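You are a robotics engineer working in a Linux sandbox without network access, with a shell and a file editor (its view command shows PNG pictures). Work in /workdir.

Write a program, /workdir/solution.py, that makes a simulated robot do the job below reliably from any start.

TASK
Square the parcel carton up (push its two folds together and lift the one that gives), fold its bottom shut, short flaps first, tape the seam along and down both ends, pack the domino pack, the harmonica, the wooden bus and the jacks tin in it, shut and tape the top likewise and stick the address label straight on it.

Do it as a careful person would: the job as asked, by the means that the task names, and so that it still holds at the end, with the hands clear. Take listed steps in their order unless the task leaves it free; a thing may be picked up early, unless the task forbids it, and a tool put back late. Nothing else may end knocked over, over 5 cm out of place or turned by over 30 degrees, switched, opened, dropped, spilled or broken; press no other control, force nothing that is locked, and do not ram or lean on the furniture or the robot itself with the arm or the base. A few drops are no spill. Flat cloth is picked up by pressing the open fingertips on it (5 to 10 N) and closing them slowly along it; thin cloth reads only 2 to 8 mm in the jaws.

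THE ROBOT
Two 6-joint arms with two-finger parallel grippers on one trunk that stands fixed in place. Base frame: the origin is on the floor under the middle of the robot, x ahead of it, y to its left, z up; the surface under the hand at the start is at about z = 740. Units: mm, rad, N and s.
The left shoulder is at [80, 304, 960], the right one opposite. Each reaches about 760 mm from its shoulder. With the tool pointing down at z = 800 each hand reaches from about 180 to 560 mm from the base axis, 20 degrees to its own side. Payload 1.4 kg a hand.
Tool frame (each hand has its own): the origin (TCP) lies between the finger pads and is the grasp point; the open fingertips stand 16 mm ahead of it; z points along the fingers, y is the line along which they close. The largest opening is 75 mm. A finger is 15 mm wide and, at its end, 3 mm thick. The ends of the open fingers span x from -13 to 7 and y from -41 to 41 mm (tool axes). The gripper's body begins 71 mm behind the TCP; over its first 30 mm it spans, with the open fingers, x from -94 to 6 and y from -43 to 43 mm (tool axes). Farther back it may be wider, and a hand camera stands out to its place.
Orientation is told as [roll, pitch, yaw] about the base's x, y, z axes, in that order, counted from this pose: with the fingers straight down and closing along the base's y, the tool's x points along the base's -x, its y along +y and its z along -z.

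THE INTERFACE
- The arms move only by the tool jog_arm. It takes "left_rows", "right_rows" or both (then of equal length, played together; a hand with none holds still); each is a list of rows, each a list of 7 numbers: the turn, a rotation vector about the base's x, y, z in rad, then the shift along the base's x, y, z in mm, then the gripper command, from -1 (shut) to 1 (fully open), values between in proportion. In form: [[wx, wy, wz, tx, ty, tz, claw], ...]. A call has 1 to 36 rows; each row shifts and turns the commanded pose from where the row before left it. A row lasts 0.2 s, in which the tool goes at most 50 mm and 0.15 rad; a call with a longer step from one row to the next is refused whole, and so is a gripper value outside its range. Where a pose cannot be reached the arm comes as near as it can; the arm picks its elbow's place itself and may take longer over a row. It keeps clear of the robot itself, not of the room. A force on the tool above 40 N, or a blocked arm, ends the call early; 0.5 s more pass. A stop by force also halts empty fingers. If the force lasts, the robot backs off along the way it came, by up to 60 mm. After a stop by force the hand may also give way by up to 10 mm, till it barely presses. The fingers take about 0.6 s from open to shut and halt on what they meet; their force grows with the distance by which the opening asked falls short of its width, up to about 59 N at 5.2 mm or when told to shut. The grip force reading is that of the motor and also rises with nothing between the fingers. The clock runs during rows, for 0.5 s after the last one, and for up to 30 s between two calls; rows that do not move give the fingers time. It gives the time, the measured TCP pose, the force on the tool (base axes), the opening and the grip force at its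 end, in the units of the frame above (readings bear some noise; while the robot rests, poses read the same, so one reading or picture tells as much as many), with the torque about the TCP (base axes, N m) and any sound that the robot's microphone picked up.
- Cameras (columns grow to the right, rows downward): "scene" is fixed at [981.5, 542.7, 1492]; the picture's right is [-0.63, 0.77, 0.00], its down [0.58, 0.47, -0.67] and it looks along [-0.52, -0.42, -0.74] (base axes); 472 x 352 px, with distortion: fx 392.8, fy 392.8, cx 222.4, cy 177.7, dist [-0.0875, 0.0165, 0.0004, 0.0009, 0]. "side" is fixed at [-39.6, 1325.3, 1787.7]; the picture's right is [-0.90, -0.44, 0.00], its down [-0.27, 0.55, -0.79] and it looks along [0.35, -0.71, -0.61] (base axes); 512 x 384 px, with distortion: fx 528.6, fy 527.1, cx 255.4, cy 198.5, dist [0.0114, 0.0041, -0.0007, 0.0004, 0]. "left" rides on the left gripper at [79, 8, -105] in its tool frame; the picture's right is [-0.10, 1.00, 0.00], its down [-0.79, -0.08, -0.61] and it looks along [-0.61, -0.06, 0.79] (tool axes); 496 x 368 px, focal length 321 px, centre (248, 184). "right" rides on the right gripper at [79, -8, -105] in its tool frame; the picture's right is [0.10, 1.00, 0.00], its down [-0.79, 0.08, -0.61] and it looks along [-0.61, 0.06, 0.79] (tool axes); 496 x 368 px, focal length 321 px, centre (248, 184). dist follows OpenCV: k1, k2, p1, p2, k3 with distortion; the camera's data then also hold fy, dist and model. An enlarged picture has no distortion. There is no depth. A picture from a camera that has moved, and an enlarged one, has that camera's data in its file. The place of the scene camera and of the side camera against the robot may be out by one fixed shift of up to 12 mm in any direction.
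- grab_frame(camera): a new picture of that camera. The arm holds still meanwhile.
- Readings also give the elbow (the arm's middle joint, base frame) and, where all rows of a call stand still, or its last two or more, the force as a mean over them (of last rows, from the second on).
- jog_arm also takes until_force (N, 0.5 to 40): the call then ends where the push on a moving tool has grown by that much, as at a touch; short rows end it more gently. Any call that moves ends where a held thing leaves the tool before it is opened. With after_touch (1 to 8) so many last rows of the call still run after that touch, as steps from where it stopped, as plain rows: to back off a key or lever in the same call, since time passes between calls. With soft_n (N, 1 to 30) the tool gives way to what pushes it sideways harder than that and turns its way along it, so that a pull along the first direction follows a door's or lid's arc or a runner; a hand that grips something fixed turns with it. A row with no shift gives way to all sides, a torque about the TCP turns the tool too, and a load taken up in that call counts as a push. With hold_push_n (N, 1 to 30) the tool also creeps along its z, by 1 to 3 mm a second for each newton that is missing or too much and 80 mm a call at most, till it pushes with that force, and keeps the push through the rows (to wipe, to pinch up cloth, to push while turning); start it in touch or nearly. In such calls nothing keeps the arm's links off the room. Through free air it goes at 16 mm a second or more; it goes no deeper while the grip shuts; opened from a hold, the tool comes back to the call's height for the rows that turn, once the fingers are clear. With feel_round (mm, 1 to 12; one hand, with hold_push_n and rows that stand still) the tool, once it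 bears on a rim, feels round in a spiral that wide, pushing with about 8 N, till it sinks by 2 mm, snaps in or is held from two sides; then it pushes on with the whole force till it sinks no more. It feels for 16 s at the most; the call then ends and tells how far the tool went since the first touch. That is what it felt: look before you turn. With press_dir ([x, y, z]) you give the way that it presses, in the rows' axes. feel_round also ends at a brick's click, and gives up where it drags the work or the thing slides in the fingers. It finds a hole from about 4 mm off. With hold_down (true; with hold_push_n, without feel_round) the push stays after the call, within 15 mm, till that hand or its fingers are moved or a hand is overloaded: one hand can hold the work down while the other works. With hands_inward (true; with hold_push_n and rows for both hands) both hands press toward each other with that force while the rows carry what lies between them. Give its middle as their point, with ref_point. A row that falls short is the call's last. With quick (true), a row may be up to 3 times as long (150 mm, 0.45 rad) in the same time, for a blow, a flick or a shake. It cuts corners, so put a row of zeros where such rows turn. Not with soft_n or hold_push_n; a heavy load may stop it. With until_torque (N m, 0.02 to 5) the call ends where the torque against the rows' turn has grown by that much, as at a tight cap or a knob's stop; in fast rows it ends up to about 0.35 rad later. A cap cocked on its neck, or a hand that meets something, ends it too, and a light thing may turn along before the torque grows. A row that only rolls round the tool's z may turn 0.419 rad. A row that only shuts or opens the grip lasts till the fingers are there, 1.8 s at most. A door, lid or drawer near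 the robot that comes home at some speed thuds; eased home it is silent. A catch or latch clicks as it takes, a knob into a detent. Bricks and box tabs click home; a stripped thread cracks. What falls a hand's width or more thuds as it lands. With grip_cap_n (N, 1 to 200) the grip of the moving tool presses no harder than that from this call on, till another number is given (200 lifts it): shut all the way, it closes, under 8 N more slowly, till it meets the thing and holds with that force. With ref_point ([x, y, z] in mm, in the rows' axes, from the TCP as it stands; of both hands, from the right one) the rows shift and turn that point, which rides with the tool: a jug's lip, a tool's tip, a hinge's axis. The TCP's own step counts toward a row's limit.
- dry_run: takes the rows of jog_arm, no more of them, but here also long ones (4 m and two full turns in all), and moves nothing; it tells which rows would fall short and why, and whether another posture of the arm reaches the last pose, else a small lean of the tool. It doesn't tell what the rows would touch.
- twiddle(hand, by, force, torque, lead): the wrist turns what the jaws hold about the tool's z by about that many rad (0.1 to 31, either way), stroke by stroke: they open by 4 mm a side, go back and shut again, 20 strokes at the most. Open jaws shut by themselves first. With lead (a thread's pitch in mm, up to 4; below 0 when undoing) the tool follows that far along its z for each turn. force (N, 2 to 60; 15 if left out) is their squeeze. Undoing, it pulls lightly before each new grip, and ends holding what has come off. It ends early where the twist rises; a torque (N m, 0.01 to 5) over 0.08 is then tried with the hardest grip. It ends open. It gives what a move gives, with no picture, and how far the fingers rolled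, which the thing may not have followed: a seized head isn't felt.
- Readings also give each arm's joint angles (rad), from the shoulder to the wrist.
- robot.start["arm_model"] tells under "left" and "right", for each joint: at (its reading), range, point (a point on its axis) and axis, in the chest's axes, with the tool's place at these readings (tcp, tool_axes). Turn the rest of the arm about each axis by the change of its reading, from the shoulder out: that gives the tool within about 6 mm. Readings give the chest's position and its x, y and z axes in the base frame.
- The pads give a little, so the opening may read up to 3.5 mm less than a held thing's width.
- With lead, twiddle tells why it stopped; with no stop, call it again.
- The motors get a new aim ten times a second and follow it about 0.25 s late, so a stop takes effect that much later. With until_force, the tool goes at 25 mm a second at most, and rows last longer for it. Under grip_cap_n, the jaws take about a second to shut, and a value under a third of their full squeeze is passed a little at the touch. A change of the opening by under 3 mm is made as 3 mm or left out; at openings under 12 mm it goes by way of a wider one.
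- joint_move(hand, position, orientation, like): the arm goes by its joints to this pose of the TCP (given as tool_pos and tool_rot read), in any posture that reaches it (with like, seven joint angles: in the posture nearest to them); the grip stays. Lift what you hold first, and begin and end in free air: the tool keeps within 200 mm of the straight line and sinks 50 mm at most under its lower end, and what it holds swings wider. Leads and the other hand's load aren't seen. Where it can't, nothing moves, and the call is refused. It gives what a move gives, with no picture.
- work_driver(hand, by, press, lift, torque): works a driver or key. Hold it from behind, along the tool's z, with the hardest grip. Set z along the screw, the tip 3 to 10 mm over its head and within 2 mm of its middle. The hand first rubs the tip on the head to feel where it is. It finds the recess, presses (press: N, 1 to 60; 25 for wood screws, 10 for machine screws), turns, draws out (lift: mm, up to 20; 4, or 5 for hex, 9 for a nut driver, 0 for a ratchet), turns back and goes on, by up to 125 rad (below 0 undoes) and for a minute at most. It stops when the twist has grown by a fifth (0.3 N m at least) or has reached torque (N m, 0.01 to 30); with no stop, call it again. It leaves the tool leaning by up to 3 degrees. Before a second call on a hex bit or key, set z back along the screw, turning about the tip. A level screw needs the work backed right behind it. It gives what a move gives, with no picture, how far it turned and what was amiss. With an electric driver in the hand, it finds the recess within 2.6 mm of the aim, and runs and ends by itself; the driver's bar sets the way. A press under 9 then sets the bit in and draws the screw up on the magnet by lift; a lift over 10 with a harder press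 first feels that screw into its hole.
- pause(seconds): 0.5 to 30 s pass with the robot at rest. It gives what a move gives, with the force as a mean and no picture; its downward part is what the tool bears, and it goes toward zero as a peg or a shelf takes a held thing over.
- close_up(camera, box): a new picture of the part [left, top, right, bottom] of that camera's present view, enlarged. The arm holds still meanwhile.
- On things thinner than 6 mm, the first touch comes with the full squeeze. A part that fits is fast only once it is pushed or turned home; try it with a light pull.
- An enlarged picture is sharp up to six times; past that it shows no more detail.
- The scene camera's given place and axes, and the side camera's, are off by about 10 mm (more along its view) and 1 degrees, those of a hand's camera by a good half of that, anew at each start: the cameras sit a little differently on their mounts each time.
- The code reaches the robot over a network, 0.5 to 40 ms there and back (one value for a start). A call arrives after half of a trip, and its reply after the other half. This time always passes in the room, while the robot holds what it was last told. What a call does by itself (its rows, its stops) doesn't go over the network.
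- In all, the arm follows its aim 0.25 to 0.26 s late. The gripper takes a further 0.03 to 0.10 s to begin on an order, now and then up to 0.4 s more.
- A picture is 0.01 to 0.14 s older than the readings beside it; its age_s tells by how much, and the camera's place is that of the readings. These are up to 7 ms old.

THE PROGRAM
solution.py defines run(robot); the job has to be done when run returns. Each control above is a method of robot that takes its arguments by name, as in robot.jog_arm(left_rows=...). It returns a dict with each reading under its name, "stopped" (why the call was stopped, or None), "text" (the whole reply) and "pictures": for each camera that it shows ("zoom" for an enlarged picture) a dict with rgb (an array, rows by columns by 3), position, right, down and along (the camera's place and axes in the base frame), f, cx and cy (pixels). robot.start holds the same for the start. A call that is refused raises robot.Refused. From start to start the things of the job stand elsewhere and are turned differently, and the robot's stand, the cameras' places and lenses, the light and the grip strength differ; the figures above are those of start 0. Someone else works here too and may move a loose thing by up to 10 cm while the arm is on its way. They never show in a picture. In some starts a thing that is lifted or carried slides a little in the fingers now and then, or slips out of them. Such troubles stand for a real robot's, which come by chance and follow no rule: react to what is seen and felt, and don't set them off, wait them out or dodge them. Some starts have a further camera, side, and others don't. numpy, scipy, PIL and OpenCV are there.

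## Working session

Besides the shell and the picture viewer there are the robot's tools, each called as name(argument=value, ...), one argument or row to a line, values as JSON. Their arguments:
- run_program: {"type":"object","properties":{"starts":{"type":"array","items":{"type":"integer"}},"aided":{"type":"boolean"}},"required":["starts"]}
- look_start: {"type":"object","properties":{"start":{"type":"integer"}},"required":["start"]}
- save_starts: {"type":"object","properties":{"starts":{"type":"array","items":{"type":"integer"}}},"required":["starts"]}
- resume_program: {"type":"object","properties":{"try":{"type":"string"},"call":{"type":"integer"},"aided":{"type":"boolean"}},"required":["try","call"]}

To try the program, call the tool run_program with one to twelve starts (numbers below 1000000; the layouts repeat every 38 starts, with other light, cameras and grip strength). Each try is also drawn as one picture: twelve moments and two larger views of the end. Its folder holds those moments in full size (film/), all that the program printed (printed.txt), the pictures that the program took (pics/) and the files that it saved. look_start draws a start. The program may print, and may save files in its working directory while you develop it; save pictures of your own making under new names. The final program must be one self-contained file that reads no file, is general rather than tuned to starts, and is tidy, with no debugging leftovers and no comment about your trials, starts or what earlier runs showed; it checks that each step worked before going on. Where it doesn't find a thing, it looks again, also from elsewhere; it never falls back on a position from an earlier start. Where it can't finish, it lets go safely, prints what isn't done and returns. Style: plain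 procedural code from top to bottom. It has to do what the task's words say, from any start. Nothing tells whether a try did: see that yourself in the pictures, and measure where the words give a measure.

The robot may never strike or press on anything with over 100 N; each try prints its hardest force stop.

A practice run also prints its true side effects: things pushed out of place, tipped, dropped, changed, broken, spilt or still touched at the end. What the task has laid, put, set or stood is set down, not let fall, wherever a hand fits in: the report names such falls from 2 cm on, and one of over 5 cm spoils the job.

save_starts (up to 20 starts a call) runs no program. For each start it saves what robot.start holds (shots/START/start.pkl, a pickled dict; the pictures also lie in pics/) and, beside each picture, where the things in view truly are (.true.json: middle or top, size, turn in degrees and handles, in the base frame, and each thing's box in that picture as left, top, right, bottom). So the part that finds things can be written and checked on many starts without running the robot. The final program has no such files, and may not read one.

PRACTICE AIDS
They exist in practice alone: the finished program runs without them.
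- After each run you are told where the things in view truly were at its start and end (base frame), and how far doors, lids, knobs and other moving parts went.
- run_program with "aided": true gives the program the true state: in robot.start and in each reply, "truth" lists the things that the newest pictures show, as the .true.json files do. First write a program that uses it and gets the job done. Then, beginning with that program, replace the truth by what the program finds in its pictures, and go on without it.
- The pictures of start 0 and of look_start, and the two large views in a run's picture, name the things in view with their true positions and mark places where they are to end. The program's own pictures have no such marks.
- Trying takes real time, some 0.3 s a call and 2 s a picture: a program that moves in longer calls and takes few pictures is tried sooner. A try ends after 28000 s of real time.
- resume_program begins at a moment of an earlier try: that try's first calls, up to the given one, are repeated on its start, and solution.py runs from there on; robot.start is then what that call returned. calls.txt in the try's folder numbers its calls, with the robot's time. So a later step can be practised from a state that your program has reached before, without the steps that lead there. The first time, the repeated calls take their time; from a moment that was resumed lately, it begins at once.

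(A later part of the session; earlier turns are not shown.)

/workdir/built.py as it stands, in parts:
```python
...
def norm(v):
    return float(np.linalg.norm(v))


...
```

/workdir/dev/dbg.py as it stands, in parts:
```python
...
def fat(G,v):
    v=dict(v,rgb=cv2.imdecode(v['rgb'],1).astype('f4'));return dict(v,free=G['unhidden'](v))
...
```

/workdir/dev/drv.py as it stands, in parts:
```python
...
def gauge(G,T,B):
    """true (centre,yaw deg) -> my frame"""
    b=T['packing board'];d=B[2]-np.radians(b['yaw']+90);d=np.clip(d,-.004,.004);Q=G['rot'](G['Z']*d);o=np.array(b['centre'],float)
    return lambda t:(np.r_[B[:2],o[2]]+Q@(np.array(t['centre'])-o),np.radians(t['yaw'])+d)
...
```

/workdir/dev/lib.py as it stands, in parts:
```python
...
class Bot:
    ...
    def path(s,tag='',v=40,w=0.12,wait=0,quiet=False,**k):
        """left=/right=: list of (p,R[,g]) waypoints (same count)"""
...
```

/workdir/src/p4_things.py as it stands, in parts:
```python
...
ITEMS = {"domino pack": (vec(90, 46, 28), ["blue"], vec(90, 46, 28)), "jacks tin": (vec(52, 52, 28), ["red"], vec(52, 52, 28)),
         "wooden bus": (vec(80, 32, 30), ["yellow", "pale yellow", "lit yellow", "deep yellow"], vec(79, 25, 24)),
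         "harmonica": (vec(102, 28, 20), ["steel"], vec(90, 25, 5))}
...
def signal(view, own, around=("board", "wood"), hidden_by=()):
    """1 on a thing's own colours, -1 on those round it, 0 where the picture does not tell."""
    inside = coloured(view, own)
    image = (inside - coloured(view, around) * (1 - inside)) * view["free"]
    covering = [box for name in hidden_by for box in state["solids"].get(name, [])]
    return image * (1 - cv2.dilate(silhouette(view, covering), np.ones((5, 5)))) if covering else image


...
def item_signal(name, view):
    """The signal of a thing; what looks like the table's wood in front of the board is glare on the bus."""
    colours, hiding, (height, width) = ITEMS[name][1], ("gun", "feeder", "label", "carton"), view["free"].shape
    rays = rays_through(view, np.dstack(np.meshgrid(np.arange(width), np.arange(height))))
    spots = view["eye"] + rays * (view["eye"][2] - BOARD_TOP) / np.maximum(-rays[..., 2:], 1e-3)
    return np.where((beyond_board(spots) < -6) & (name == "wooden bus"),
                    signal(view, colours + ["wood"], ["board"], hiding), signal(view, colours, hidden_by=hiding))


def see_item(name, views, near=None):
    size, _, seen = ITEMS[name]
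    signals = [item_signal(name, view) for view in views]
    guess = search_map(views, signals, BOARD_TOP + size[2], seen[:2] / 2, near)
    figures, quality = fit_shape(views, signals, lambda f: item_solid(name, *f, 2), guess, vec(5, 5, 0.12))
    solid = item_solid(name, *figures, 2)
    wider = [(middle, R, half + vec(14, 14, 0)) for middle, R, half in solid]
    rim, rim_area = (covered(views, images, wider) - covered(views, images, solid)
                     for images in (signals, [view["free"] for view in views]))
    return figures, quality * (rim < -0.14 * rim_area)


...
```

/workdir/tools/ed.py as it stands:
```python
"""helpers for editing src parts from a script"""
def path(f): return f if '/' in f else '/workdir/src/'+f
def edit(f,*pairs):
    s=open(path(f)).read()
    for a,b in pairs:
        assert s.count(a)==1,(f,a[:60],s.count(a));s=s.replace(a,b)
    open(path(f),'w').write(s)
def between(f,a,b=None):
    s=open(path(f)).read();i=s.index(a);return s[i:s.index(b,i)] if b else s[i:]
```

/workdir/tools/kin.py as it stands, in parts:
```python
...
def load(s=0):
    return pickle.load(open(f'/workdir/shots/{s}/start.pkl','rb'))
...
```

```bash
cd /workdir; cat src/p2_camera.py | sed -n 1,176p; sed -n 1,124p src/p4_things.py
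```

```text
# ---------------------------------------------------------------- pictures

def place_camera(view, errors):
    """The view with its camera's true place and axes; errors[9:] is the shift and turn of its mount."""
    p, R = corrected(view["hand"], view["joints"], view["torques"], errors)
    offset, turned = view["mount"]
    return dict(view, tool=(p, R), eye=p + R @ (offset + errors[9:12]), axes=R @ rot(errors[12:15]) @ turned)


def project(view, points):
    """Pixel places and depths of points."""
    seen = (points - view["eye"]) @ view["axes"]
    return view["centre"] + view["focal"] * seen[..., :2] / np.maximum(seen[..., 2:], 1), seen[..., 2]


def sample(image, pixels, outside=0):
    flat = pixels.astype(np.float32).reshape(-1, pixels.shape[-2], 2)
    values = cv2.remap(image, flat, None, cv2.INTER_LINEAR, borderValue=(outside,) * 3)
    return values.reshape(pixels.shape[:-1] + image.shape[2:])


def rays_through(view, pixels):
    ones = np.ones(pixels.shape[:-1] + (1,))
    return np.concatenate([(pixels - view["centre"]) / view["focal"], ones], -1) @ view["axes"].T


def unhidden(view):
    """1 where the picture shows the room, 0 where the robot is in the way."""
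    p, R = view["tool"]
    own = view["own"][view["own"][:, 2] > -100]
    balls = np.vstack([np.column_stack([p + own[:, :3] @ R.T, own[:, 3] + 3]), view["other"] + vec(0, 0, 0, 14)])
    height, width = view["rgb"].shape[:2]
    rays = rays_through(view, np.dstack(np.meshgrid(np.arange(1.5, width, 4), np.arange(1.5, height, 4))))
    rays /= np.linalg.norm(rays, axis=2, keepdims=True)
    offsets = balls[:, :3] - view["eye"]
    free = (rays @ offsets.T < np.sqrt(np.abs((offsets ** 2).sum(1) - balls[:, 3] ** 2))).all(2)
    return cv2.resize(cv2.morphologyEx(free.astype(np.float32), cv2.MORPH_OPEN, np.ones((5, 5))), (width, height))


def make_view(hand, picture):
    p, R = read_pose(hand)
    q, other = joints_for(hand, p, R)[0], OTHER[hand]
    turned = axes(picture["right"], picture["down"], picture["along"])
    view = dict(hand=hand, joints=q, torques=weight_torques(hand, q), rgb=picture["rgb"].astype(np.float32),
                focal=picture["f"], centre=vec(picture["cx"], picture["cy"]) - 0.5,
                mount=(R.T @ (picture["position"] - p), R.T @ turned), own=hand_balls(hand, jaw_width(hand)),
                other=arm_balls(other, present_joints(other), hand_balls(other, jaw_width(other))))
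    view = place_camera(view, state["errors"][hand])
    return dict(view, free=unhidden(view))


def snapshot(hand):
    return make_view(hand, command("grab_frame", camera=hand)["pictures"][hand])


def vantage(hand, target, distance, toward, steep, others=()):
    """Joint angles from which the hand's camera sees the target, about so far off and in about that direction."""
    offset, turned = state["mount"][hand]
    sight = unit(turned @ vec(0, -0.2, 1))
    across = unit(Y - sight * sight[1])
    in_tool, here, options = axes(sight, across, cross(sight, across)), present_joints(hand), []
    for aside in np.arange(-1.6, 1.61, 0.4):
        for slope in np.clip(steep + vec(-0.4, -0.2, 0, 0.2), 0.3, 1.5):
            facing = rot(Z * (toward + aside)) @ rot(Y * slope)
            for roll in np.arange(-2, 2.1, 0.5):
                R = facing @ rot(X * roll) @ in_tool.T
                for scale in (0.8, 1, 1.2):
                    q, margin = motor_joints(hand, (target - facing[:, 0] * distance * scale - R @ offset, R))
                    cost = (aside * np.cos(slope)) ** 2 + 2 * (slope - steep) ** 2 + 3 * (scale - 1) ** 2
                    if margin > 0.12:
                        options.append((cost + 0.02 * norm(q - here) ** 2, *q))
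    boxes, tool = obstacles(), tool_balls(hand)
    for option in sorted(options):
        q = vec(*option[1:])
        if clearance(hand, q, tool, boxes) > 25 and all(balls_gap(arm_balls(hand, q, tool), other) > 70 for other in others):
            return q
    raise RuntimeError(f"the {hand} camera cannot be aimed at {target.round()}")


def look(targets, distance, toward=1.2, steep=0.95):
    """Views of the hands' targets; each hand looks inward by `toward` from straight ahead."""
    goals, taken = {}, [arm_balls(hand, present_joints(hand), tool_balls(hand)) for hand in HANDS if hand not in targets]
    for hand, target in targets.items():
        state["opening"][hand] = state["opening"][hand] if state["holding"][hand] else FULL_OPENING
        goals[hand] = vantage(hand, target, distance, -SIDE[hand] * toward, steep, taken)
        taken.append(arm_balls(hand, goals[hand], tool_balls(hand)))
    travel_joints(goals)
    return [snapshot(hand) for hand in targets]


def ground_grid(x_range, y_range, z, cell):
    xs, ys = np.meshgrid(np.arange(*x_range, cell), np.arange(*y_range, cell), indexing="ij")
    return np.stack([xs, ys, np.full(xs.shape, z)], -1).astype(float)


def evidence(views, images, points):
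    """Sum over the views of their images at the points, and how many views see each point."""
    total, count = 0, 0
    for view, image in zip(views, images):
        pixels, depth = project(view, points)
        seen = sample(view["free"], pixels) * (depth > 30)
        total, count = total + seen * sample(image, pixels), count + seen
    return total, count


def first_hits(view, pixels, boxes):
    """For each pixel the number of the stacked box that it shows, -1 for none."""
    middles, Rs, halves = boxes
    start, way = (view["eye"] - middles)[:, None] @ Rs, rays_through(view, pixels)[None] @ Rs + 1e-12
    one, two = (-halves[:, None] - start) / way, (halves[:, None] - start) / way
    enter, leave = np.minimum(one, two).max(2), np.maximum(one, two).min(2)
    enter = np.where((enter < leave) & (enter > 0), enter, np.inf)
    return np.where(np.isinf(enter.min(0)), -1, enter.argmin(0))


def edge_marks(solid, spacing):
    """Marks along all edges of a solid: box number, place in that box's half sizes, and the edge's axis."""
    marks = []
    for number, (_, _, half) in enumerate(solid):
        for axis in range(3):
            count = int(2 * half[axis] / spacing + 0.4)
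            for along in (np.arange(count) + 0.5) / max(count, 1) * 2 - 1:
                marks += [(number, *np.roll([along, a, b], axis), axis) for a in (-1, 1) for b in (-1, 1)]
    marks = np.array(marks)
    return marks[:, 0].astype(int), marks[:, 1:4], marks[:, 4].astype(int)


def mark_points(boxes, numbers, places):
    middles, Rs, halves = boxes
    return middles[numbers] + (Rs[numbers] @ (places * halves[numbers])[..., None])[..., 0]


def outline(view, solid, others, marks):
    """The marks on a solid's outline: box numbers, places, pixels, outward normals and the box of `others` behind."""
    numbers, places, axis = marks
    boxes = stack(solid + others)
    points = mark_points(boxes, numbers, places)
    pixels, depth = project(view, points)
    along = project(view, points + boxes[1][numbers, :, axis])[0] - pixels
    normals = along[:, ::-1] * vec(1, -1) / (np.linalg.norm(along, axis=1)[:, None] + 1e-9)
    keep = (depth > 30) & (sample(view["free"], pixels) > 0.9)
    numbers, places, pixels, normals = numbers[keep], places[keep], pixels[keep], normals[keep]
    one, two = (first_hits(view, pixels + s * 0.3 * normals, boxes) for s in (-1, 1))
    swap = two == numbers
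    inner, outer = np.where(swap, two, one), np.where(swap, one, two)
    keep = (inner == numbers) & ((outer < 0) | (outer >= len(solid)))
    normals = np.where(swap[:, None], -normals, normals)
    return [part[keep] for part in (numbers, places, pixels, normals, np.maximum(outer - len(solid), -1))]


def find_edges(view, signal, pixels, normals, reach):
    """Along each normal, where the signal drops from above to below zero: the pixel, and whether there is one."""
    if not len(pixels):
        return pixels, np.zeros(0, bool)
    steps = np.arange(-reach - 4, reach + 4.1, 0.5)
    line = pixels[:, None] + steps[None, :, None] * normals[:, None]
    sideways = (normals[:, ::-1] * vec(1, -1))[:, None]
    profile = sum(sample(signal, line + k * sideways) for k in (-1.5, 0, 1.5)) / 3
    sums, at, rows = np.cumsum(profile, 1), np.arange(8, len(steps) - 8), np.arange(len(pixels))
    contrast = np.minimum(sums[:, at - 1] - sums[:, at - 7], sums[:, at] - sums[:, at + 6]) / 6
    drop = profile[:, at - 2] - profile[:, at + 2]
    free = sample(view["free"], line)
    usable = (contrast > 0.1) & (free[:, at - 6] > 0.9) & (free[:, at + 6] > 0.9)
    worth = np.where(usable, drop * (1 - 0.4 * np.abs(steps[at]) / reach), 0)
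    best = np.clip(worth.argmax(1), 1, len(at) - 2)
    before, peak, after = (drop[rows, best + k] for k in (-1, 0, 1))
    fine = np.clip(0.25 * (before - after) / np.minimum(before - 2 * peak + after, -1e-6), -0.5, 0.5)
    return pixels + (steps[at][best] + fine)[:, None] * normals, worth[rows, best] > 0.2


def warmth(view):
    """About 1 on card and -1 on the green board."""
    red, green = view["rgb"][..., 0], view["rgb"][..., 1]
    return 8 * (red - green) / (red + green + 20)


# ---------------------------------------------------------------- finding things

# Ranges of log(red / green), log(blue / green) and log brightness, counted from the carton's colour.
COLOURS = {"card": ((-0.06, 0.15), (-0.2, 0.06), (-9, 0.3)), "shaded card": ((-0.04, 0.6), (-0.7, 0.06), (-9, -0.45)),
           "board": ((-0.8, -0.33), (0.08, 0.42), (-9, 9)),
           "wood": ((-0.2, -0.04), (0.03, 0.22), (-0.3, 9)), "blue": ((-9, -0.35), (0.55, 9), (-9, 9)),
           "red": ((0.2, 9), (0.0, 9), (-9, 9)), "deep red": ((0.7, 9), (-9, 9), (-9, 9)),
           "yellow": ((-0.35, -0.03), (-9, -0.1), (-9, 9)), "pale yellow": ((-0.35, -0.08), (-9, 0.05), (0.25, 9)),
           "lit yellow": ((-0.35, -0.17), (-9, 0.17), (0.25, 9)), "deep yellow": ((-0.35, 0.18), (-9, -0.65), (-9, 9)),
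           "tape": ((-9, 9), (-9, -0.25), (-9, 9)), "dark": ((-9, 9), (-9, 9), (-9, -1)),
           "orange": ((0.0, 9), (-9, -0.12), (-9, 9)), "steel": ((-0.3, -0.12), (0.19, 0.5), (-1.5, 9)),
           "white": ((-0.34, -0.12), (0.24, 0.55), (0.0, 9)), "black": ((-0.36, -0.1), (0.27, 0.7), (-9, -0.5))}
# The things to pack: their size, the colours of their upper part, and that part's size.
ITEMS = {"domino pack": (vec(90, 46, 28), ["blue"], vec(90, 46, 28)), "jacks tin": (vec(52, 52, 28), ["red"], vec(52, 52, 28)),
         "wooden bus": (vec(80, 32, 30), ["yellow", "pale yellow", "lit yellow", "deep yellow"], vec(79, 25, 24)),
         "harmonica": (vec(102, 28, 20), ["steel"], vec(90, 25, 5))}
FEEDER, LABEL = vec(118, 120, 75), vec(100, 76, 0.4)
ROLL, ROLLER, ROLLER_RADIUS, GUN_HALF_WIDTH = vec(38, 11, 0), vec(142, -51, 0), 11.5, 29
CORNERS = vec(*[(i, j, k) for i in (-1, 1) for j in (-1, 1) for k in (-1, 1)])


def silhouette(view, solid):
    """1 where the picture would show the solid."""
    middles, Rs, halves = stack(solid)
    pixels, depths = project(view, middles[:, None] + (CORNERS * halves[:, None]) @ Rs.transpose(0, 2, 1))
    mask = np.zeros(view["free"].shape, np.uint8)
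    for corners in (pixels[depths.min(1) > 15] * 16).astype(np.int32):
        cv2.fillConvexPoly(mask, cv2.convexHull(corners), 1, cv2.LINE_8, 4)
    return mask


def log_colours(view):
    red, green, blue = np.log(cv2.GaussianBlur(view["rgb"], (3, 3), 0.6) + 6).transpose(2, 0, 1)
    return np.dstack([red - green, blue - green, green])


def learn_colours(views, flat, board):
    """Each camera's colour of card, and how strongly it tells the board from that."""
    for hand in HANDS:
        on_card, on_board = [], []
        for view in (view for view in views if view["hand"] == hand):
            colours, free, card = log_colours(view), view["free"] > 0.9, silhouette(view, flat) > 0
            on_card.append(colours[free & card])
            on_board.append(colours[free & ~card & (silhouette(view, board) > 0) & (warmth(view) < 0)])
        card = np.median(np.vstack(on_card), 0)
        strength = norm((np.median(np.vstack(on_board), 0) - card)[:2]) / 0.55
        state["colour"][hand] = card, vec(strength, strength, 1)


def coloured(view, names):
    """From 0 to 1, how well each pixel has one of these colours."""
    if "tints" not in view:
        card, strength = state["colour"][view["hand"]]
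        view["tints"] = ((log_colours(view) - card) / strength).astype(np.float32)
    fits = []
    for name in names:
        low, high = np.array(COLOURS[name], np.float32).T
        fits.append(np.minimum(view["tints"] - low, high - view["tints"]).min(2))
    return np.clip(np.max(fits, 0) / 0.05 + 0.5, 0, 1)


def signal(view, own, around=("board", "wood"), hidden_by=()):
    """1 on a thing's own colours, -1 on those round it, 0 where the picture does not tell."""
    inside = coloured(view, own)
    image = (inside - coloured(view, around) * (1 - inside)) * view["free"]
    covering = [box for name in hidden_by for box in state["solids"].get(name, [])]
    return image * (1 - cv2.dilate(silhouette(view, covering), np.ones((5, 5)))) if covering else image


def covered(views, images, solid):
    """The sum of the views' images over the solid's silhouettes."""
    masks = [silhouette(view, solid) for view in views]
    return sum(cv2.mean(image, mask)[0] * cv2.countNonZero(mask) for image, mask in zip(images, masks))


def likeness(views, signals, solid):
    """The signals' mean on the solid: near 1 where it is truly there."""
    return covered(views, signals, solid) / (covered(views, [view["free"] for view in views], solid) + 300)


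def fit_shape(views, signals, shape, guess, spread, rounds=16):
    """The figures for which shape(figures) covers most of the signals, and their likeness."""
    chance, size = np.random.default_rng(0), len(guess)
    middle, scatter, best = np.zeros(size), np.eye(size), np.zeros(size)
    for _ in range(rounds):
        trials = np.vstack([best, chance.multivariate_normal(middle, scatter, 8 * size + 16)])
        worth = [covered(views, signals, shape(guess + trial * spread)) - 3 * trial @ trial for trial in trials]
        elite = trials[np.argsort(worth)[::-1][:len(trials) // 5]]
        scatter = 0.35 * scatter + 0.65 * (elite - middle).T @ (elite - middle) / len(elite)
        middle, best = elite.mean(0), elite[0]
    figures = guess + middle * spread
    return figures, likeness(views, signals, shape(figures))


def search_map(views, signals, z, half, near=None):
    """The best place and yaw, on or just off the board, for a level rectangle at height z."""
    x, y, _ = state["board"]
    grid = ground_grid((x - 290, x + 260), (y - 560, y + 560), z, 4)
    if near is not None:
        grid = ground_grid((near[0] - 190, near[0] + 190), (near[1] - 190, near[1] + 190), z, 4)
    total, count = evidence(views, signals, grid)
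    inside = (np.abs(grid[..., :2] - (x - 25, y)) < BOARD_HALF[:2] + (15, 50)).all(-1)
    return best_rectangle((total / (count + 0.7) + 0.25) * inside - 0.25, grid, half, 8, np.arange(0, np.pi, 0.15))


def item_shape(name, middle, R, part=0):
    """A thing as a solid: all of it, or with part = 2 its coloured part."""
    half = ITEMS[name][part] / 2
    middle = middle + R[:, 2] * (ITEMS[name][0][2] / 2 - half[2])
    return drum(middle, R, half[0], half[2]) if name == "jacks tin" else [(middle, R, half)]


def beyond_board(spots):
    return (np.abs((spots[..., :2] - state["board"][:2]) @ rot(Z * state["board"][2])[:2, :2]) - BOARD_HALF[:2]).max(-1)


def item_solid(name, x, y, yaw, part=0):
    """A thing that lies on the board, or on the table beside it."""
    ground = BOARD_TOP - np.interp(beyond_board(vec(x, y)), (-3, 15), (0, 2 * BOARD_HALF[2]))
    return item_shape(name, vec(x, y, ground + ITEMS[name][0][2] / 2), rot(Z * yaw), part)
```

```bash
cd /workdir; grep -v "^  \[" runs/101_start112/log.txt | cut -c1-170 | head -90
```

```text
=== [0] look the table over  t=0 real=0 cpu=0
[32] survey q0.39 board [406.2 -72.1  -0. ] flat [406.8 -72.4  -0. ]
=== [32] clear the board  t=61 real=65 cpu=6
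[34] harmonica q0.31 at [256.6 299. ] 50.6 err [ 37.6 133.3] -38.5 tilt 25
[34] domino pack q0.69 at [250.3 306.8] 51.6 err [0.5 1.1] 0.6 tilt 0
[34] jacks tin q0.78 at [397.4 237.6] 45.0 err [2.6 1.7] 73.9 tilt 0
[36] harmonica q0.44 at [214.1 167. ] 89.1 err [-4.9  1.3] 0.0 tilt 25
[38] harmonica q0.32 at [256.  299.6] 50.4 err [ 37.1 133.9] -38.7 tilt 25
[40] harmonica q0.32 at [255.7 299.3] 50.3 err [ 36.8 133.5] -38.8 tilt 25
[42] harmonica q0.33 at [255.3 299.3] 46.8 err [ 36.3 133.5] -42.2 tilt 25
[45] harmonica q0.41 at [213.7 167.3] 90.4 err [-5.2  1.6] 1.4 tilt 25
[47] wooden bus q0.78 at [ 497.1 -491.8] 152.1 err [ 0.5 -1.8] 0.0 tilt 0
[50] harmonica q0.57 at [364.1 297.7] 40.7 err [145.2 132. ] -48.3 tilt 25
[52] harmonica q-0.16 at [396.4 398.2] 50.3 err [177.5 232.4] -38.8 tilt 25
[55] harmonica q0.33 at [260.6 298.1] 51.3 err [ 41.7 132.4] -37.8 tilt 25
[57] harmonica q0.34 at [258.1 296.4] 49.5 err [ 39.1 130.7] -39.5 tilt 25
[59] harmonica q0.33 at [255.4 298.7] 50.4 err [ 36.5 133. ] -38.7 tilt 25
[61] harmonica q0.32 at [255.5 298.6] 50.3 err [ 36.6 132.9] -38.8 tilt 25
[63] harmonica q0.32 at [255.5 298.7] 50.2 err [ 36.6 133. ] -38.9 tilt 25
[65] harmonica q0.33 at [255.1 298.3] 46.6 err [ 36.2 132.5] -42.4 tilt 25
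[68] harmonica q0.34 at [255.9 298.1] 48.8 err [ 36.9 132.3] -40.3 tilt 25
[71] harmonica q0.34 at [255.9 298.1] 48.8 err [ 36.9 132.3] -40.3 tilt 25
!! [71] Could not clear the board: the harmonica cannot be found clear_board:49 take_item:90 item_still_there:73 find_items:33
[81] carton q0.97 lying [405.8 -74. ] 89.4 sh 2.5 fl [-5.  3. -3.  3.] | err [ 0.3 -1.1 -1.4] 0.5 wz 0.01 TRUE sh 2.0 fl [0, 0, 0, 0]
[83] harmonica q0.31 at [256.3 297.7] 49.3 err [ 37.3 131.9] -39.8 tilt 25
[83] domino pack q0.69 at [251.6 304.9] 50.7 err [ 1.8 -0.8] -0.4 tilt 0
[83] jacks tin q0.78 at [398.8 235.3] 140.4 err [ 4.  -0.6] -10.7 tilt 0
[85] harmonica q0.70 at [214.2 168.2] 89.3 err [-4.7  2.4] 0.2 tilt 25
[87] wooden bus q0.76 at [ 498.5 -490.7] 152.2 err [ 1.9 -0.7] 0.1 tilt 0
[90] harmonica q0.59 at [368.9 298. ] 40.6 err [150.  132.3] -48.5 tilt 25
[92] harmonica q-0.12 at [402.4 399.5] 48.8 err [183.5 233.8] -40.3 tilt 25
[95] harmonica q0.34 at [256.9 300.5] 45.3 err [ 38.  134.8] -43.7 tilt 25
[97] harmonica q0.34 at [257.2 297.3] 49.0 err [ 38.2 131.5] -40.1 tilt 25
[99] harmonica q0.73 at [214.7 168.1] 89.4 err [-4.2  2.4] 0.4 tilt 25
[101] harmonica q0.59 at [371.8 298.8] 40.5 err [152.8 133.1] -48.6 tilt 25
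[103] harmonica q-0.12 at [404.6 400.8] 48.6 err [185.7 235.1] -40.5 tilt 25
[106] harmonica q0.35 at [257.3 299.8] 45.8 err [ 38.4 134.1] -43.2 tilt 25
[108] harmonica q0.35 at [256.1 297.9] 48.7 err [ 37.2 132.1] -40.4 tilt 25
[110] harmonica q0.34 at [255.8 298.6] 49.7 err [ 36.9 132.9] -39.3 tilt 25
[112] harmonica q0.33 at [255.7 298.6] 49.7 err [ 36.8 132.9] -39.3 tilt 25
[114] harmonica q0.33 at [255.6 298.5] 49.9 err [ 36.7 132.7] -39.1 tilt 25
[116] harmonica q0.34 at [255.7 298.4] 48.8 err [ 36.8 132.7] -40.3 tilt 25
[119] harmonica q0.53 at [214.9 168.2] 89.6 err [-4.   2.5] 0.5 tilt 25
[121] harmonica q0.58 at [370.  300.8] 40.6 err [151.1 135.1] -48.5 tilt 25
[123] harmonica q-0.15 at [403.1 401.6] 50.0 err [184.2 235.8] -39.0 tilt 25
[126] harmonica q0.36 at [257.4 300.6] 44.8 err [ 38.5 134.9] -44.2 tilt 25
[128] harmonica q0.35 at [256.2 297.6] 49.0 err [ 37.3 131.9] -40.0 tilt 25
[130] harmonica q0.34 at [257.8 300.9] 50.5 err [ 38.9 135.2] -38.6 tilt 25
[132] harmonica q0.33 at [256.4 299.5] 50.1 err [ 37.5 133.8] -38.9 tilt 25
[134] harmonica q0.33 at [255.3 298.6] 49.6 err [ 36.4 132.9] -39.5 tilt 25
[136] harmonica q0.34 at [255.4 298.5] 46.7 err [ 36.5 132.7] -42.3 tilt 25
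[139] harmonica q0.55 at [214.9 168. ] 89.9 err [-4.   2.3] 0.9 tilt 25
!! [139] Could not clear the board: the harmonica cannot be taken clear_board:49 take_item:107
!! [142] Could not free the left hand: the left hand cannot reach [ 210.  321. 1076.] <lambda>:230 draw_back:199 move:377 require:24
[147] carton q0.97 lying [405.2 -74. ] 89.0 sh 2.5 fl [-5.  1. -5.  7.] | err [-0.2 -1.1 -1.4] 0.2 wz 0.01 TRUE sh 2.0 fl [0, 0, 0, 0]
[149] harmonica q0.30 at [260.1 298.5] 50.7 err [ 41.2 132.8] -38.3 tilt 25
[149] domino pack q0.70 at [251.6 305.1] 50.9 err [ 1.8 -0.7] -0.2 tilt 0
[149] jacks tin q0.80 at [399.  235.5] 140.2 err [ 4.1 -0.4] -10.8 tilt 0
[151] harmonica q0.71 at [214.9 167.9] 89.7 err [-4.   2.2] 0.6 tilt 25
[153] wooden bus q0.76 at [ 498.6 -491.2] 152.3 err [ 2.  -1.2] 0.3 tilt 0
[156] harmonica q0.58 at [369.9 299.8] 41.3 err [150.9 134.1] -47.8 tilt 25
[158] harmonica q-0.14 at [402.8 403.5] 51.3 err [183.9 237.7] -37.7 tilt 25
[161] harmonica q0.35 at [259.4 296.5] 51.3 err [ 40.5 130.7] -37.8 tilt 25
[163] harmonica q0.34 at [257.3 297.2] 50.5 err [ 38.4 131.4] -38.6 tilt 25
[165] harmonica q0.33 at [257.6 300.2] 50.5 err [ 38.7 134.5] -38.5 tilt 25
[167] harmonica q0.33 at [255.9 298.2] 50.9 err [ 37.  132.5] -38.1 tilt 25
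[169] harmonica q0.33 at [255.8 298.3] 50.3 err [ 36.9 132.6] -38.8 tilt 25
[171] harmonica q0.34 at [257.7 300.3] 48.4 err [ 38.8 134.6] -40.7 tilt 25
[174] harmonica q0.34 at [258.  300.1] 49.0 err [ 39.1 134.3] -40.1 tilt 25
[177] harmonica q0.34 at [258.  300.1] 49.0 err [ 39.1 134.3] -40.1 tilt 25
!! [177] Could not clear the board: the harmonica cannot be found clear_board:49 take_item:90 item_still_there:73 find_items:33
[187] carton q0.97 lying [405.3 -74.4] 89.2 sh 2.3 fl [-5.  4. -3.  4.] | err [-0.1 -1.5 -1.6] 0.4 wz 0.01 TRUE sh 2.0 fl [0, 0, 0, 0]
```

```bash
cd /workdir; grep -E "^  \[(4[6-9]|5[0-2]|8[6-9]|90)\]" runs/101_start112/log.txt | cut -c1-150; python3 tools/ov.py 3 0.66 101_112:85:0,1 101_112:90 101_112:92 101_112:99:0,1
```

```text
  [46] r r [ 386. -485.  954.] F[-3.  0. -1.] w75.0 
  [48] r r [ 330. -385. 1044.] F[ 1. -0.  2.] w75.0 
  [49] l l [230. 153. 852.] F[-0.  0.  1.] w51.1 
  [51] l l [345. 292. 851.] F[-2.  0.  1.] w51.1 
  [86] r r [ 380. -479.  953.] F[-0. -0.  0.] w75.0 
  [88] r r [ 333. -386. 1042.] F[ 1.  0. -0.] w75.0 
  [89] l l [231. 151. 851.] F[ 1. -1.  1.] w51.1 
```

View /workdir/v/a.png

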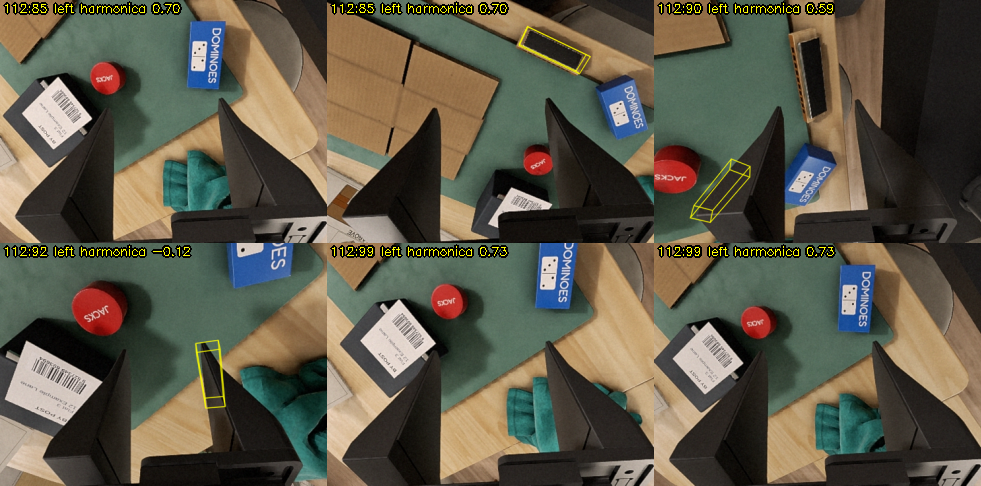

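```bash
cd /workdir; cat /tmp/it2.py; sed -n 1,200p dev/dbg.py | cut -c1-220 | head -90
```

```text
import sys,glob,pickle,re,os;sys.path.insert(0,'/workdir/dev')
from dbg import *
from multiprocessing import Pool
G=load()
def one(f):
    R=pickle.load(open(f,'rb'));G['state'].update(R['state']);t=R['tag'];S=G['state']
    if t not in R['T']: return None
    views=[fat(G,v) for v in R['views']];g=gauge(G,R['all'],S['board']);c,y=g(R['T'][t]);near=S['items'][t] if t in S['items'] and len(views)==1 else None
    fd,q=G['see_item'](t,views,near);return f[14:-15].replace('/rep/',':'),len(views),round(R['q'],2),round(np.linalg.norm(R['found'][:2]-c[:2])),round(q,2),round(np.linalg.norm(fd[:2]-c[:2]))
A=[o for o in Pool(2).map(one,sorted(glob.glob('/workdir/runs/09[467]_*/rep/*wooden_bus.pkl'))) if o]
print(len(A),np.percentile([a[2:] for a in A],[0,10,50,90,100],axis=0).round(2).tolist())
for a in A:
    if a[4]<.5 or a[4]<a[2]-.1 or a[5]>a[3]+2: print(a)
"""dev run: steps with checkpoints, reports against the truth"""
import os,sys,traceback
from drv import *
import lib
class Fake: pass
def true_carton(T):
    b=Fake();b.s={'truth':list(T.values())}
    c,R,th=lib.cfit(b,(),quiet=True);return c,R,th,b.now
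def overlay(G,v,solids,col=(0,255,255)):
    im=np.ascontiguousarray(v['rgb'][...,::-1].clip(0,255).astype('u1'))
    for s in solids:
        for m,R,h in s:
            P=m+(G['CORNERS']*h)@R.T;px,d=G['project'](v,P)
            if d.min()<15: continue
            for a in range(8):
                for k in(1,2,4):
                    if not a&k: cv2.line(im,tuple((px[a]*8).astype(int)),tuple((px[a+k]*8).astype(int)),col,1,cv2.LINE_AA,3)
    return im
def slim(v): return dict({k:x for k,x in v.items() if k not in('tints','warmth','free')},rgb=cv2.imencode('.png',v['rgb'].astype('u1'))[1])
def fat(G,v):
    v=dict(v,rgb=cv2.imdecode(v['rgb'],1).astype('f4'));return dict(v,free=G['unhidden'](v))
def main(robot,stop=None,patch=None):
    G=load();S=G['state'];D=dict(n=0,T={},all={},k=0,t=time.time(),c=time.process_time());L=open('log.txt','w');os.makedirs('ck',exist_ok=True);os.makedirs('rep',exist_ok=True)
    def log(*a): print(*a,file=L,flush=True)
    def command(name,**kw):
        r=getattr(robot,name)(**kw);D['n']+=1
        if 'left_tool_pos' in r: S['reading']=r
        if name=='jog_arm':
            D['T']={};h=[l for l in r['text'].split('\n') if 'heard' in l or 'out of reach' in l]
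            log('  [%d] %s'%(D['n'],''.join(k[0] for k in kw if 'rows' in k)),*['%s %s F%s w%.1f'%(k[0],G['tip_place'](k).round(),np.round(r[k+'_force']),r[k+'_grip_width']) for k in G['HANDS'] if k+'_rows' in kw],r['sto
        else:
            D['T'].update({t['name']:t for t in r.get('truth') or []});D['all'].update(D['T'])
        return r
    def report(tag,views,found,q):
        D['k']+=1;T=D['T'];o=''
        if tag=='carton': D['st'],found=found
        pickle.dump(dict(tag=tag,st=D.get('st'),views=[slim(v) for v in views],found=found,q=q,T=T,all=D['all'],state={k:v for k,v in S.items() if k not in('robot','reading','views')}),open('rep/%03d_%s.pkl'%(D['n'],tag.
        try: o=compare(G,tag,found,T,D['all'])
        except Exception as e: o='no truth '+repr(e)[:40] if T else str(np.round(found,2))
        log('[%d] %s q%.2f %s'%(D['n'],tag,q,o))
        if tag=='seam' and G.get('ENDS'): zoom(robot,G,G['carton_frame'](*S['carton'])[0]+G['Z']*20,D['n'],170)
        if tag=='roller' and G.get('HOOK'): h=G.pop('HOOK');h(G,sys._getframe(2).f_locals,lambda at,half=130:zoom(robot,G,found[0]+found[1]*at,D['n'],half))
        if tag=='roller' and G.get('ZOOM'): zoom(robot,G,found[0]+found[1]*G['ZOOM'],D['n'])
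    def say(*a):
        t=' '.join(map(str,a));tb=sys.exc_info()[2];print('[%d]'%D['n'],t[:130])
        log('!! [%d]'%D['n'],t[:400],*(['%s:%d'%(f.name,f.lineno) for f in traceback.extract_tb(tb)[1:]] if tb else []))
    G.update(print=say,command=command,report=report,log=log,D=D);first=0
    if robot.start['time_s']>1:
        key=lambda r:np.r_[r['left_tool_pos'],r['right_tool_pos'],r['time_s']*.02,r['left_grip_width'],r['right_grip_width']]
        best=min((np.abs(pickle.load(open(f,'rb'))-key(robot.start)).sum(),-os.path.getmtime(f),f) for f in glob.glob('/workdir/runs/*/ck/*.key'))
        st,first,d=pickle.load(open(best[2][:-3]+'pkl','rb'));S.update({"gun shift":0});S.update(st,robot=robot,reading=robot.start);D.update(n=d['n'],all=d['all']);log('resumed',best[2],'%.1f'%best[0])
        names=[s[0] for s in G['STEPS']];first=names.index(first)
    else: G['begin'](robot)
    if patch: patch(G)
    for name,step in G['STEPS'][first:]:
        r=S['reading'];f='ck/%03d'%D['n']
        pickle.dump(({k:v for k,v in S.items() if k not in('robot','reading','views')},name,D),open(f+'.pkl','wb'))
        pickle.dump(np.r_[r['left_tool_pos'],r['right_tool_pos'],r['time_s']*.02,r['left_grip_width'],r['right_grip_width']],open(f+'.key','wb'))
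        log('=== [%d] %s  t=%.0f real=%.0f cpu=%.0f'%(D['n'],name,r['time_s'],time.time()-D['t'],time.process_time()-D['c']))
        if stop and stop in name: print('stopped before',name);break
        try:
            if not G['achieved'](name,step): print('FAILED',name);break
        except Exception as e:
            log(traceback.format_exc()[-900:]);print('CRASH',name,repr(e)[:150]);break
    else: log('=== [%d] end t=%.0f real=%.0f cpu=%.0f'%(D['n'],S['reading']['time_s'],time.time()-D['t'],time.process_time()-D['c']))
def zoom(robot,G,p,n,half=130):
    for cam in('scene','side'):
        try:
            if cam not in G.setdefault('CAMS',{}): G['CAMS'][cam]=robot.grab_frame(camera=cam)['pictures'][cam]
            c=G['CAMS'][cam];d=p-np.array(c['position']);z=d@c['along'];u=c['cx']+c['f']*(d@c['right'])/z;v=c['cy']+c['f']*(d@c['down'])/z;h=c['f']*half/z
            r=robot.close_up(camera=cam,box=[int(u-h),int(v-h*.75),int(u+h),int(v+h*.75)]);cv2.imwrite('z_%s_%03d.png'%(cam,n),r['pictures']['zoom']['rgb'][...,::-1])
        except robot.Refused: pass
def compare(G,tag,found,T,ALL):
    S=G['state'];deg=np.degrees;wrap=G['wrap']
    if tag in('seam','hanging label'): return str(np.round(np.array(found)*(100 if tag=='seam' else [1,1,57.3,100,100])))
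    if tag=='taping room': return str(found)
    if tag=='survey': return 'board %s flat %s'%(found[0],found[1])
    g=gauge(G,ALL,S['board']);P=lambda c:g(dict(centre=c,yaw=0))[0];dy=g(dict(centre=[0,0,0],yaw=0))[1]
    if tag=='flat':
        c,y=g(T['parcel carton']);y+=np.pi/2;c=c-G['rot'](G['Z']*y)@G['Y']*75
        return 'at %s %.1f err %s %.1f'%(found[:2],deg(found[2]),found[:2]-c[:2],deg(found[2]-y))
    if tag=='carton':
        c,R,th,now=true_carton(T);c=P(c);st=G['D']['st'];m=G['carton_frame'](st,found)[0];y=np.arctan2(R[1,0],R[0,0])+dy
        end='top' if st=='on bottom' else 'bottom'
        Qc=G['rot'](G['Z']*wrap(y,np.pi));ins=[(n[:3],((P(t['centre'])-c)@Qc).round().astype(int).tolist(),int(wrap(t['yaw']-deg(y),180)),t['tilt']) for n,t in T.items() if (n in G['ITEMS'] or n=='address label') and np.
        return (str(ins).replace(' ','')+' ' if ins else '')+'%s %s %.1f sh %.1f fl %s | err %s %.1f wz %.2f TRUE sh %.1f fl %s'%(st,found[:2],deg(found[2]),deg(found[3]),deg(found[4:]).round(),m-c,deg(wrap(found[2]-y,np
    name={'gun':'red tape gun','label':'address label'}.get(tag,tag)
    if name in T:
        c,y=g(T[name]);return 'at %s %.1f err %s %.1f tilt %d'%(found[:2],deg(found[2]),found[:2]-c[:2],deg(wrap(found[2]-y-(tag=='label')*np.pi/2,np.pi)),T[name]['tilt'])
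    if tag=='held gun':
```

```bash
cd /workdir; cat > /tmp/hc.py <<'E'
import sys,glob,pickle,re,os;sys.path.insert(0,'/workdir/dev')
from dbg import *
G=load()
for f,k in(('101_start112/rep/090_harmonica',0),('101_start112/rep/085_harmonica',1),('101_start112/rep/050_harmonica',0),('101_start112/rep/036_harmonica',1)):
    R=pickle.load(open('/workdir/runs/%s.pkl'%f,'rb'));G['state'].update(R['state']);S=G['state'];v=fat(G,R['views'][k]);G['coloured'](v,['steel'])
    m=G['silhouette'](v,[(a,b,c*.6) for a,b,c in G['item_solid']('harmonica',214.5,168,1.56,2)])>0
    print(f,np.percentile(v['tints'][m],[10,50,90],axis=0).round(2).tolist())
    m=(G['silhouette'](v,G['item_solid']('harmonica',368,298,.7,2))>0)&(v['free']>.5)
    if m.any(): print('  finger',m.sum(),np.percentile(v['tints'][m],[10,50,90],axis=0).round(2).tolist())
R=pickle.load(open('/workdir/runs/101_start112/rep/090_harmonica.pkl','rb'));G['state'].update(R['state']);v=fat(G,R['views'][0])
s=G['item_signal']('harmonica',v);cv2.imwrite('/workdir/v/a.png',np.hstack([v['rgb'][...,::-1]*(.5+.5*v['free'][...,None])*1.5,np.dstack([s*127+128]*3)]))
E
OMP_NUM_THREADS=1 timeout 200 python3 /tmp/hc.py; ls runs/*/rep/*harmonica.pkl | wc -l; grep -n "def hand_balls" -A22 src/p1_core.py
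```

```text
101_start112/rep/090_harmonica [[-0.26, 0.23, -2.06], [-0.2, 0.32, -1.88], [-0.11, 0.41, -1.74]]
  finger 742 [[-0.23, 0.27, -1.03], [-0.18, 0.31, -0.96], [-0.14, 0.35, -0.54]]
101_start112/rep/085_harmonica [[-0.22, 0.25, -1.36], [-0.18, 0.3, -1.26], [-0.14, 0.34, -1.18]]
101_start112/rep/050_harmonica [[-0.27, 0.23, -2.0], [-0.2, 0.31, -1.84], [-0.12, 0.4, -1.7]]
  finger 1114 [[-0.47, 0.22, -0.98], [-0.2, 0.3, -0.86], [-0.15, 0.34, -0.33]]
101_start112/rep/036_harmonica [[-0.23, 0.25, -1.37], [-0.19, 0.31, -1.28], [-0.14, 0.35, -1.19]]
  finger 1979 [[-0.52, 0.2, -0.49], [-0.5, 0.24, -0.11], [-0.48, 0.26, -0.05]]
356
245:def hand_balls(hand, opening):
246-    """The gripper and its camera as balls (x, y, z, radius) in the tool's frame."""
247-    balls = []
248-    for z, least, thickness in FINGER_LEVELS:
249-        r = thickness / 2
250-        for x in np.linspace(least + r, 6 - r, 2 + int((6 - least) / (thickness + 6))):
251-            balls += [(x, s * (opening / 2 + r), z, r) for s in (-1, 1)]
252-    balls += [(x, y, -79, 13) for x in np.linspace(-83, -5, 4) for y in np.linspace(-34, 34, 4)]
253-    balls += [(-44, 0, z, 30) for z in (-115, -140, -165)] + [(-85, 0, -113, 14)]
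254-    balls += [(x, 6 * SIDE[hand], -127, 9) for x in (0, 20, 40, 60)] + [(88, 8 * SIDE[hand], -122, 23)]
255-    return np.array(balls, float)
256-
257-
258-def as_balls(solid, pose):
259-    """A solid that is held, as balls in the frame of the tool's pose."""
260-    balls = []
261-    for middle, R, half in solid:
262-        radius = max(half.min(), 6)
263-        spots = [np.linspace(-1, 1, 1 + int(1.2 * h / radius - 0.5)) * max(h - radius, 0) for h in half]
264-        balls += [(*(middle + R @ spot - pose[0]) @ pose[1], 1.1 * radius)
265-                  for spot in np.stack(np.meshgrid(*spots), -1).reshape(-1, 3)]
266-    return np.array(balls)
267-[ WARN:0@0.349] global loadsave.cpp:1063 imwrite_ Unsupported depth image for selected encoder is fallbacked to CV_8U.
```

View /workdir/v/a.png

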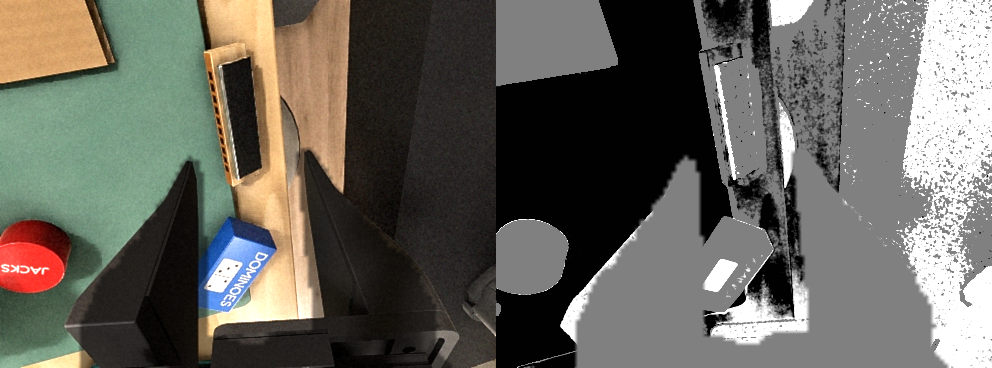

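```bash
cd /workdir; python3 - <<'E'
import sys;sys.path.insert(0,'tools')
from ed import edit
edit('src/p4_things.py',
('''"steel": ((-0.3, -0.12), (0.19, 0.5), (-1.5, 9)),
''','''"steel": ((-0.3, -0.12), (0.19, 0.5), (-1.5, 9)),
           "dark steel": ((-0.33, -0.07), (0.19, 0.5), (-9, -1.3)),
'''),
('["steel"], vec(90','["steel", "dark steel"], vec(90'),
('''    """The signal of a thing; what looks like the table's wood in front of the board is glare on the bus."""
    colours, hiding, (height, width) = ITEMS[name][1], ("gun", "feeder", "label", "carton"), view["free"].shape
    rays''','''    """The signal of a thing. The fingers' edges look like steel; what looks like wood on the board is glare on the bus."""
    colours, (height, width) = ITEMS[name][1], view["free"].shape
    hiding = ["gun", "feeder", "label", "carton"]
    if name == "harmonica":
        return np.minimum(signal(view, colours, hidden_by=hiding + ["domino pack", "jacks tin"]),
                          cv2.erode(view["free"], np.ones((25, 25))))
    rays'''))
E
cat > /tmp/it2.py <<'E'
import sys,glob,pickle,re,os;sys.path.insert(0,'/workdir/dev')
from dbg import *
from multiprocessing import Pool
G=load()
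def one(f):
    R=pickle.load(open(f,'rb'));G['state'].update(R['state']);t=R['tag'];S=G['state']
    if t not in R['T']: return None
    views=[fat(G,v) for v in R['views']];g=gauge(G,R['all'],S['board']);c,y=g(R['T'][t]);near=S['items'][t] if t in S['items'] and len(views)==1 else None
    fd,q=G['see_item'](t,views,near);return f[14:-14].replace('/rep/',':'),len(views),round(R['q'],2),round(np.linalg.norm(R['found'][:2]-c[:2])),round(q,2),round(np.linalg.norm(fd[:2]-c[:2]))
fs=sorted(f for p in sys.argv[1:] for f in glob.glob('/workdir/runs/'+p))
A=[o for o in Pool(2).map(one,fs) if o]
print(len(A),np.percentile([a[2:] for a in A],[0,10,50,90,100],axis=0).round(2).tolist())
for a in A:
    if a[4]<.5 or a[4]<a[2]-.12 or a[5]>a[3]+2 or a[5]>8: print(*a)
E
OMP_NUM_THREADS=1 timeout 550 python3 /tmp/it2.py '09[4-9]_*/rep/*harmonica.pkl' '10[01]_start1[0][0-9]/rep/*harmonica.pkl' '101_start112/rep/0[3-9][0-6]_harmonica.pkl' 2>&1 | tail -50
```

```text
190 [[-0.16, 0.0, -0.16, 0.0], [0.31, 1.0, 0.3, 1.0], [0.84, 3.0, 0.86, 3.0], [0.91, 144.7, 0.93, 134.7], [0.96, 297.0, 0.96, 297.0]]
094_start79:034 1 0.31 166 0.31 166
094_start80:034 1 0.85 3 0.71 3
094_start85:034 1 0.28 233 0.28 233
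094_start86:035 1 0.3 184 0.3 184
094_start86:037 2 0.83 3 0.69 3
094_start87:034 1 0.8 4 0.62 4
094_start89:188 1 0.0 144 0.0 147
096_start79:034 1 0.31 166 0.31 166
096_start86:035 1 0.3 184 0.3 184
096_start86:037 2 0.82 3 0.69 3
096_start93:034 1 0.3 158 0.3 158
096_start93:036 2 0.67 1 0.39 1
096_start95:034 1 0.28 198 0.2 198
096_start95:036 2 0.83 2 0.66 2
096_start96:034 1 0.79 6 0.48 5
096_start97:035 1 0.82 5 0.57 5
096_start99:034 1 0.29 284 0.29 284
097_start100:034 1 0.84 3 0.31 2
097_start101:058 1 0.3 151 0.0 134
097_start101:083 1 0.3 153 0.0 134
097_start102:034 1 0.29 106 0.29 106
097_start102:036 2 0.8 1 0.65 1
097_start79:034 1 0.31 166 0.31 166
097_start93:034 1 0.3 160 0.3 160
097_start93:036 2 0.65 0 0.4 1
097_start95:034 1 0.28 198 0.21 199
097_start99:034 1 0.28 285 0.28 285
101_start100:034 1 0.83 3 0.28 3
101_start105:034 1 0.0 244 0.0 244
101_start106:034 1 0.86 2 0.64 1
101_start112:052 1 -0.16 292 -0.16 292
101_start112:055 1 0.33 139 0.0 142
101_start112:083 1 0.31 137 0.0 143
101_start112:092 1 -0.12 297 -0.12 297
101_start112:095 1 0.34 140 0.0 141
```

```bash
cd /workdir; python3 - <<'E'
import sys;sys.path.insert(0,'tools')
from ed import edit
edit('src/p4_things.py',
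('''    """The signal of a thing. The fingers' edges look like steel; what looks like wood on the board is glare on the bus."""
    colours, (height, width) = ITEMS[name][1], view["free"].shape
    hiding = ["gun", "feeder", "label", "carton"]
    if name == "harmonica":
        return np.minimum(signal(view, colours, hidden_by=hiding + ["domino pack", "jacks tin"]),
                          cv2.erode(view["free"], np.ones((25, 25))))
    rays''','''    """The signal of a thing; what looks like the table's wood in front of the board is glare on the bus."""
    colours, (height, width) = ITEMS[name][1], view["free"].shape
    hiding = ["gun", "feeder", "label", "carton"] + ["domino pack", "jacks tin"] * (name == "harmonica")
    rays'''),
('''def see_item(name, views, near=None):
    size, _, seen = ITEMS[name]
''','''def clear_of_fingers(view):
    """The view with a wider margin round the fingers' roots, whose edges look like steel."""
    free, lower = view["free"].copy(), slice(len(view["free"]) * 3 // 5, None)
    free[lower] = cv2.erode(free, np.ones((9, 33)))[lower]
    return dict(view, free=free)


def see_item(name, views, near=None):
    size, _, seen = ITEMS[name]
    views = [clear_of_fingers(view) for view in views] if name == "harmonica" else views
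'''))
E
OMP_NUM_THREADS=1 timeout 550 python3 /tmp/it2.py '09[4-9]_*/rep/*harmonica.pkl' '10[01]_start1[0][0-9]/rep/*harmonica.pkl' '101_start112/rep/*_harmonica.pkl' 2>&1 | awk '!($5<0.36 && $6>100 && $4>100)' | tail -40
```

```text
226 [[-0.16, 0.0, -0.17, 0.0], [0.31, 1.0, 0.28, 1.0], [0.82, 4.0, 0.85, 4.0], [0.91, 155.5, 0.92, 141.5], [0.96, 301.0, 0.96, 300.0]]
```

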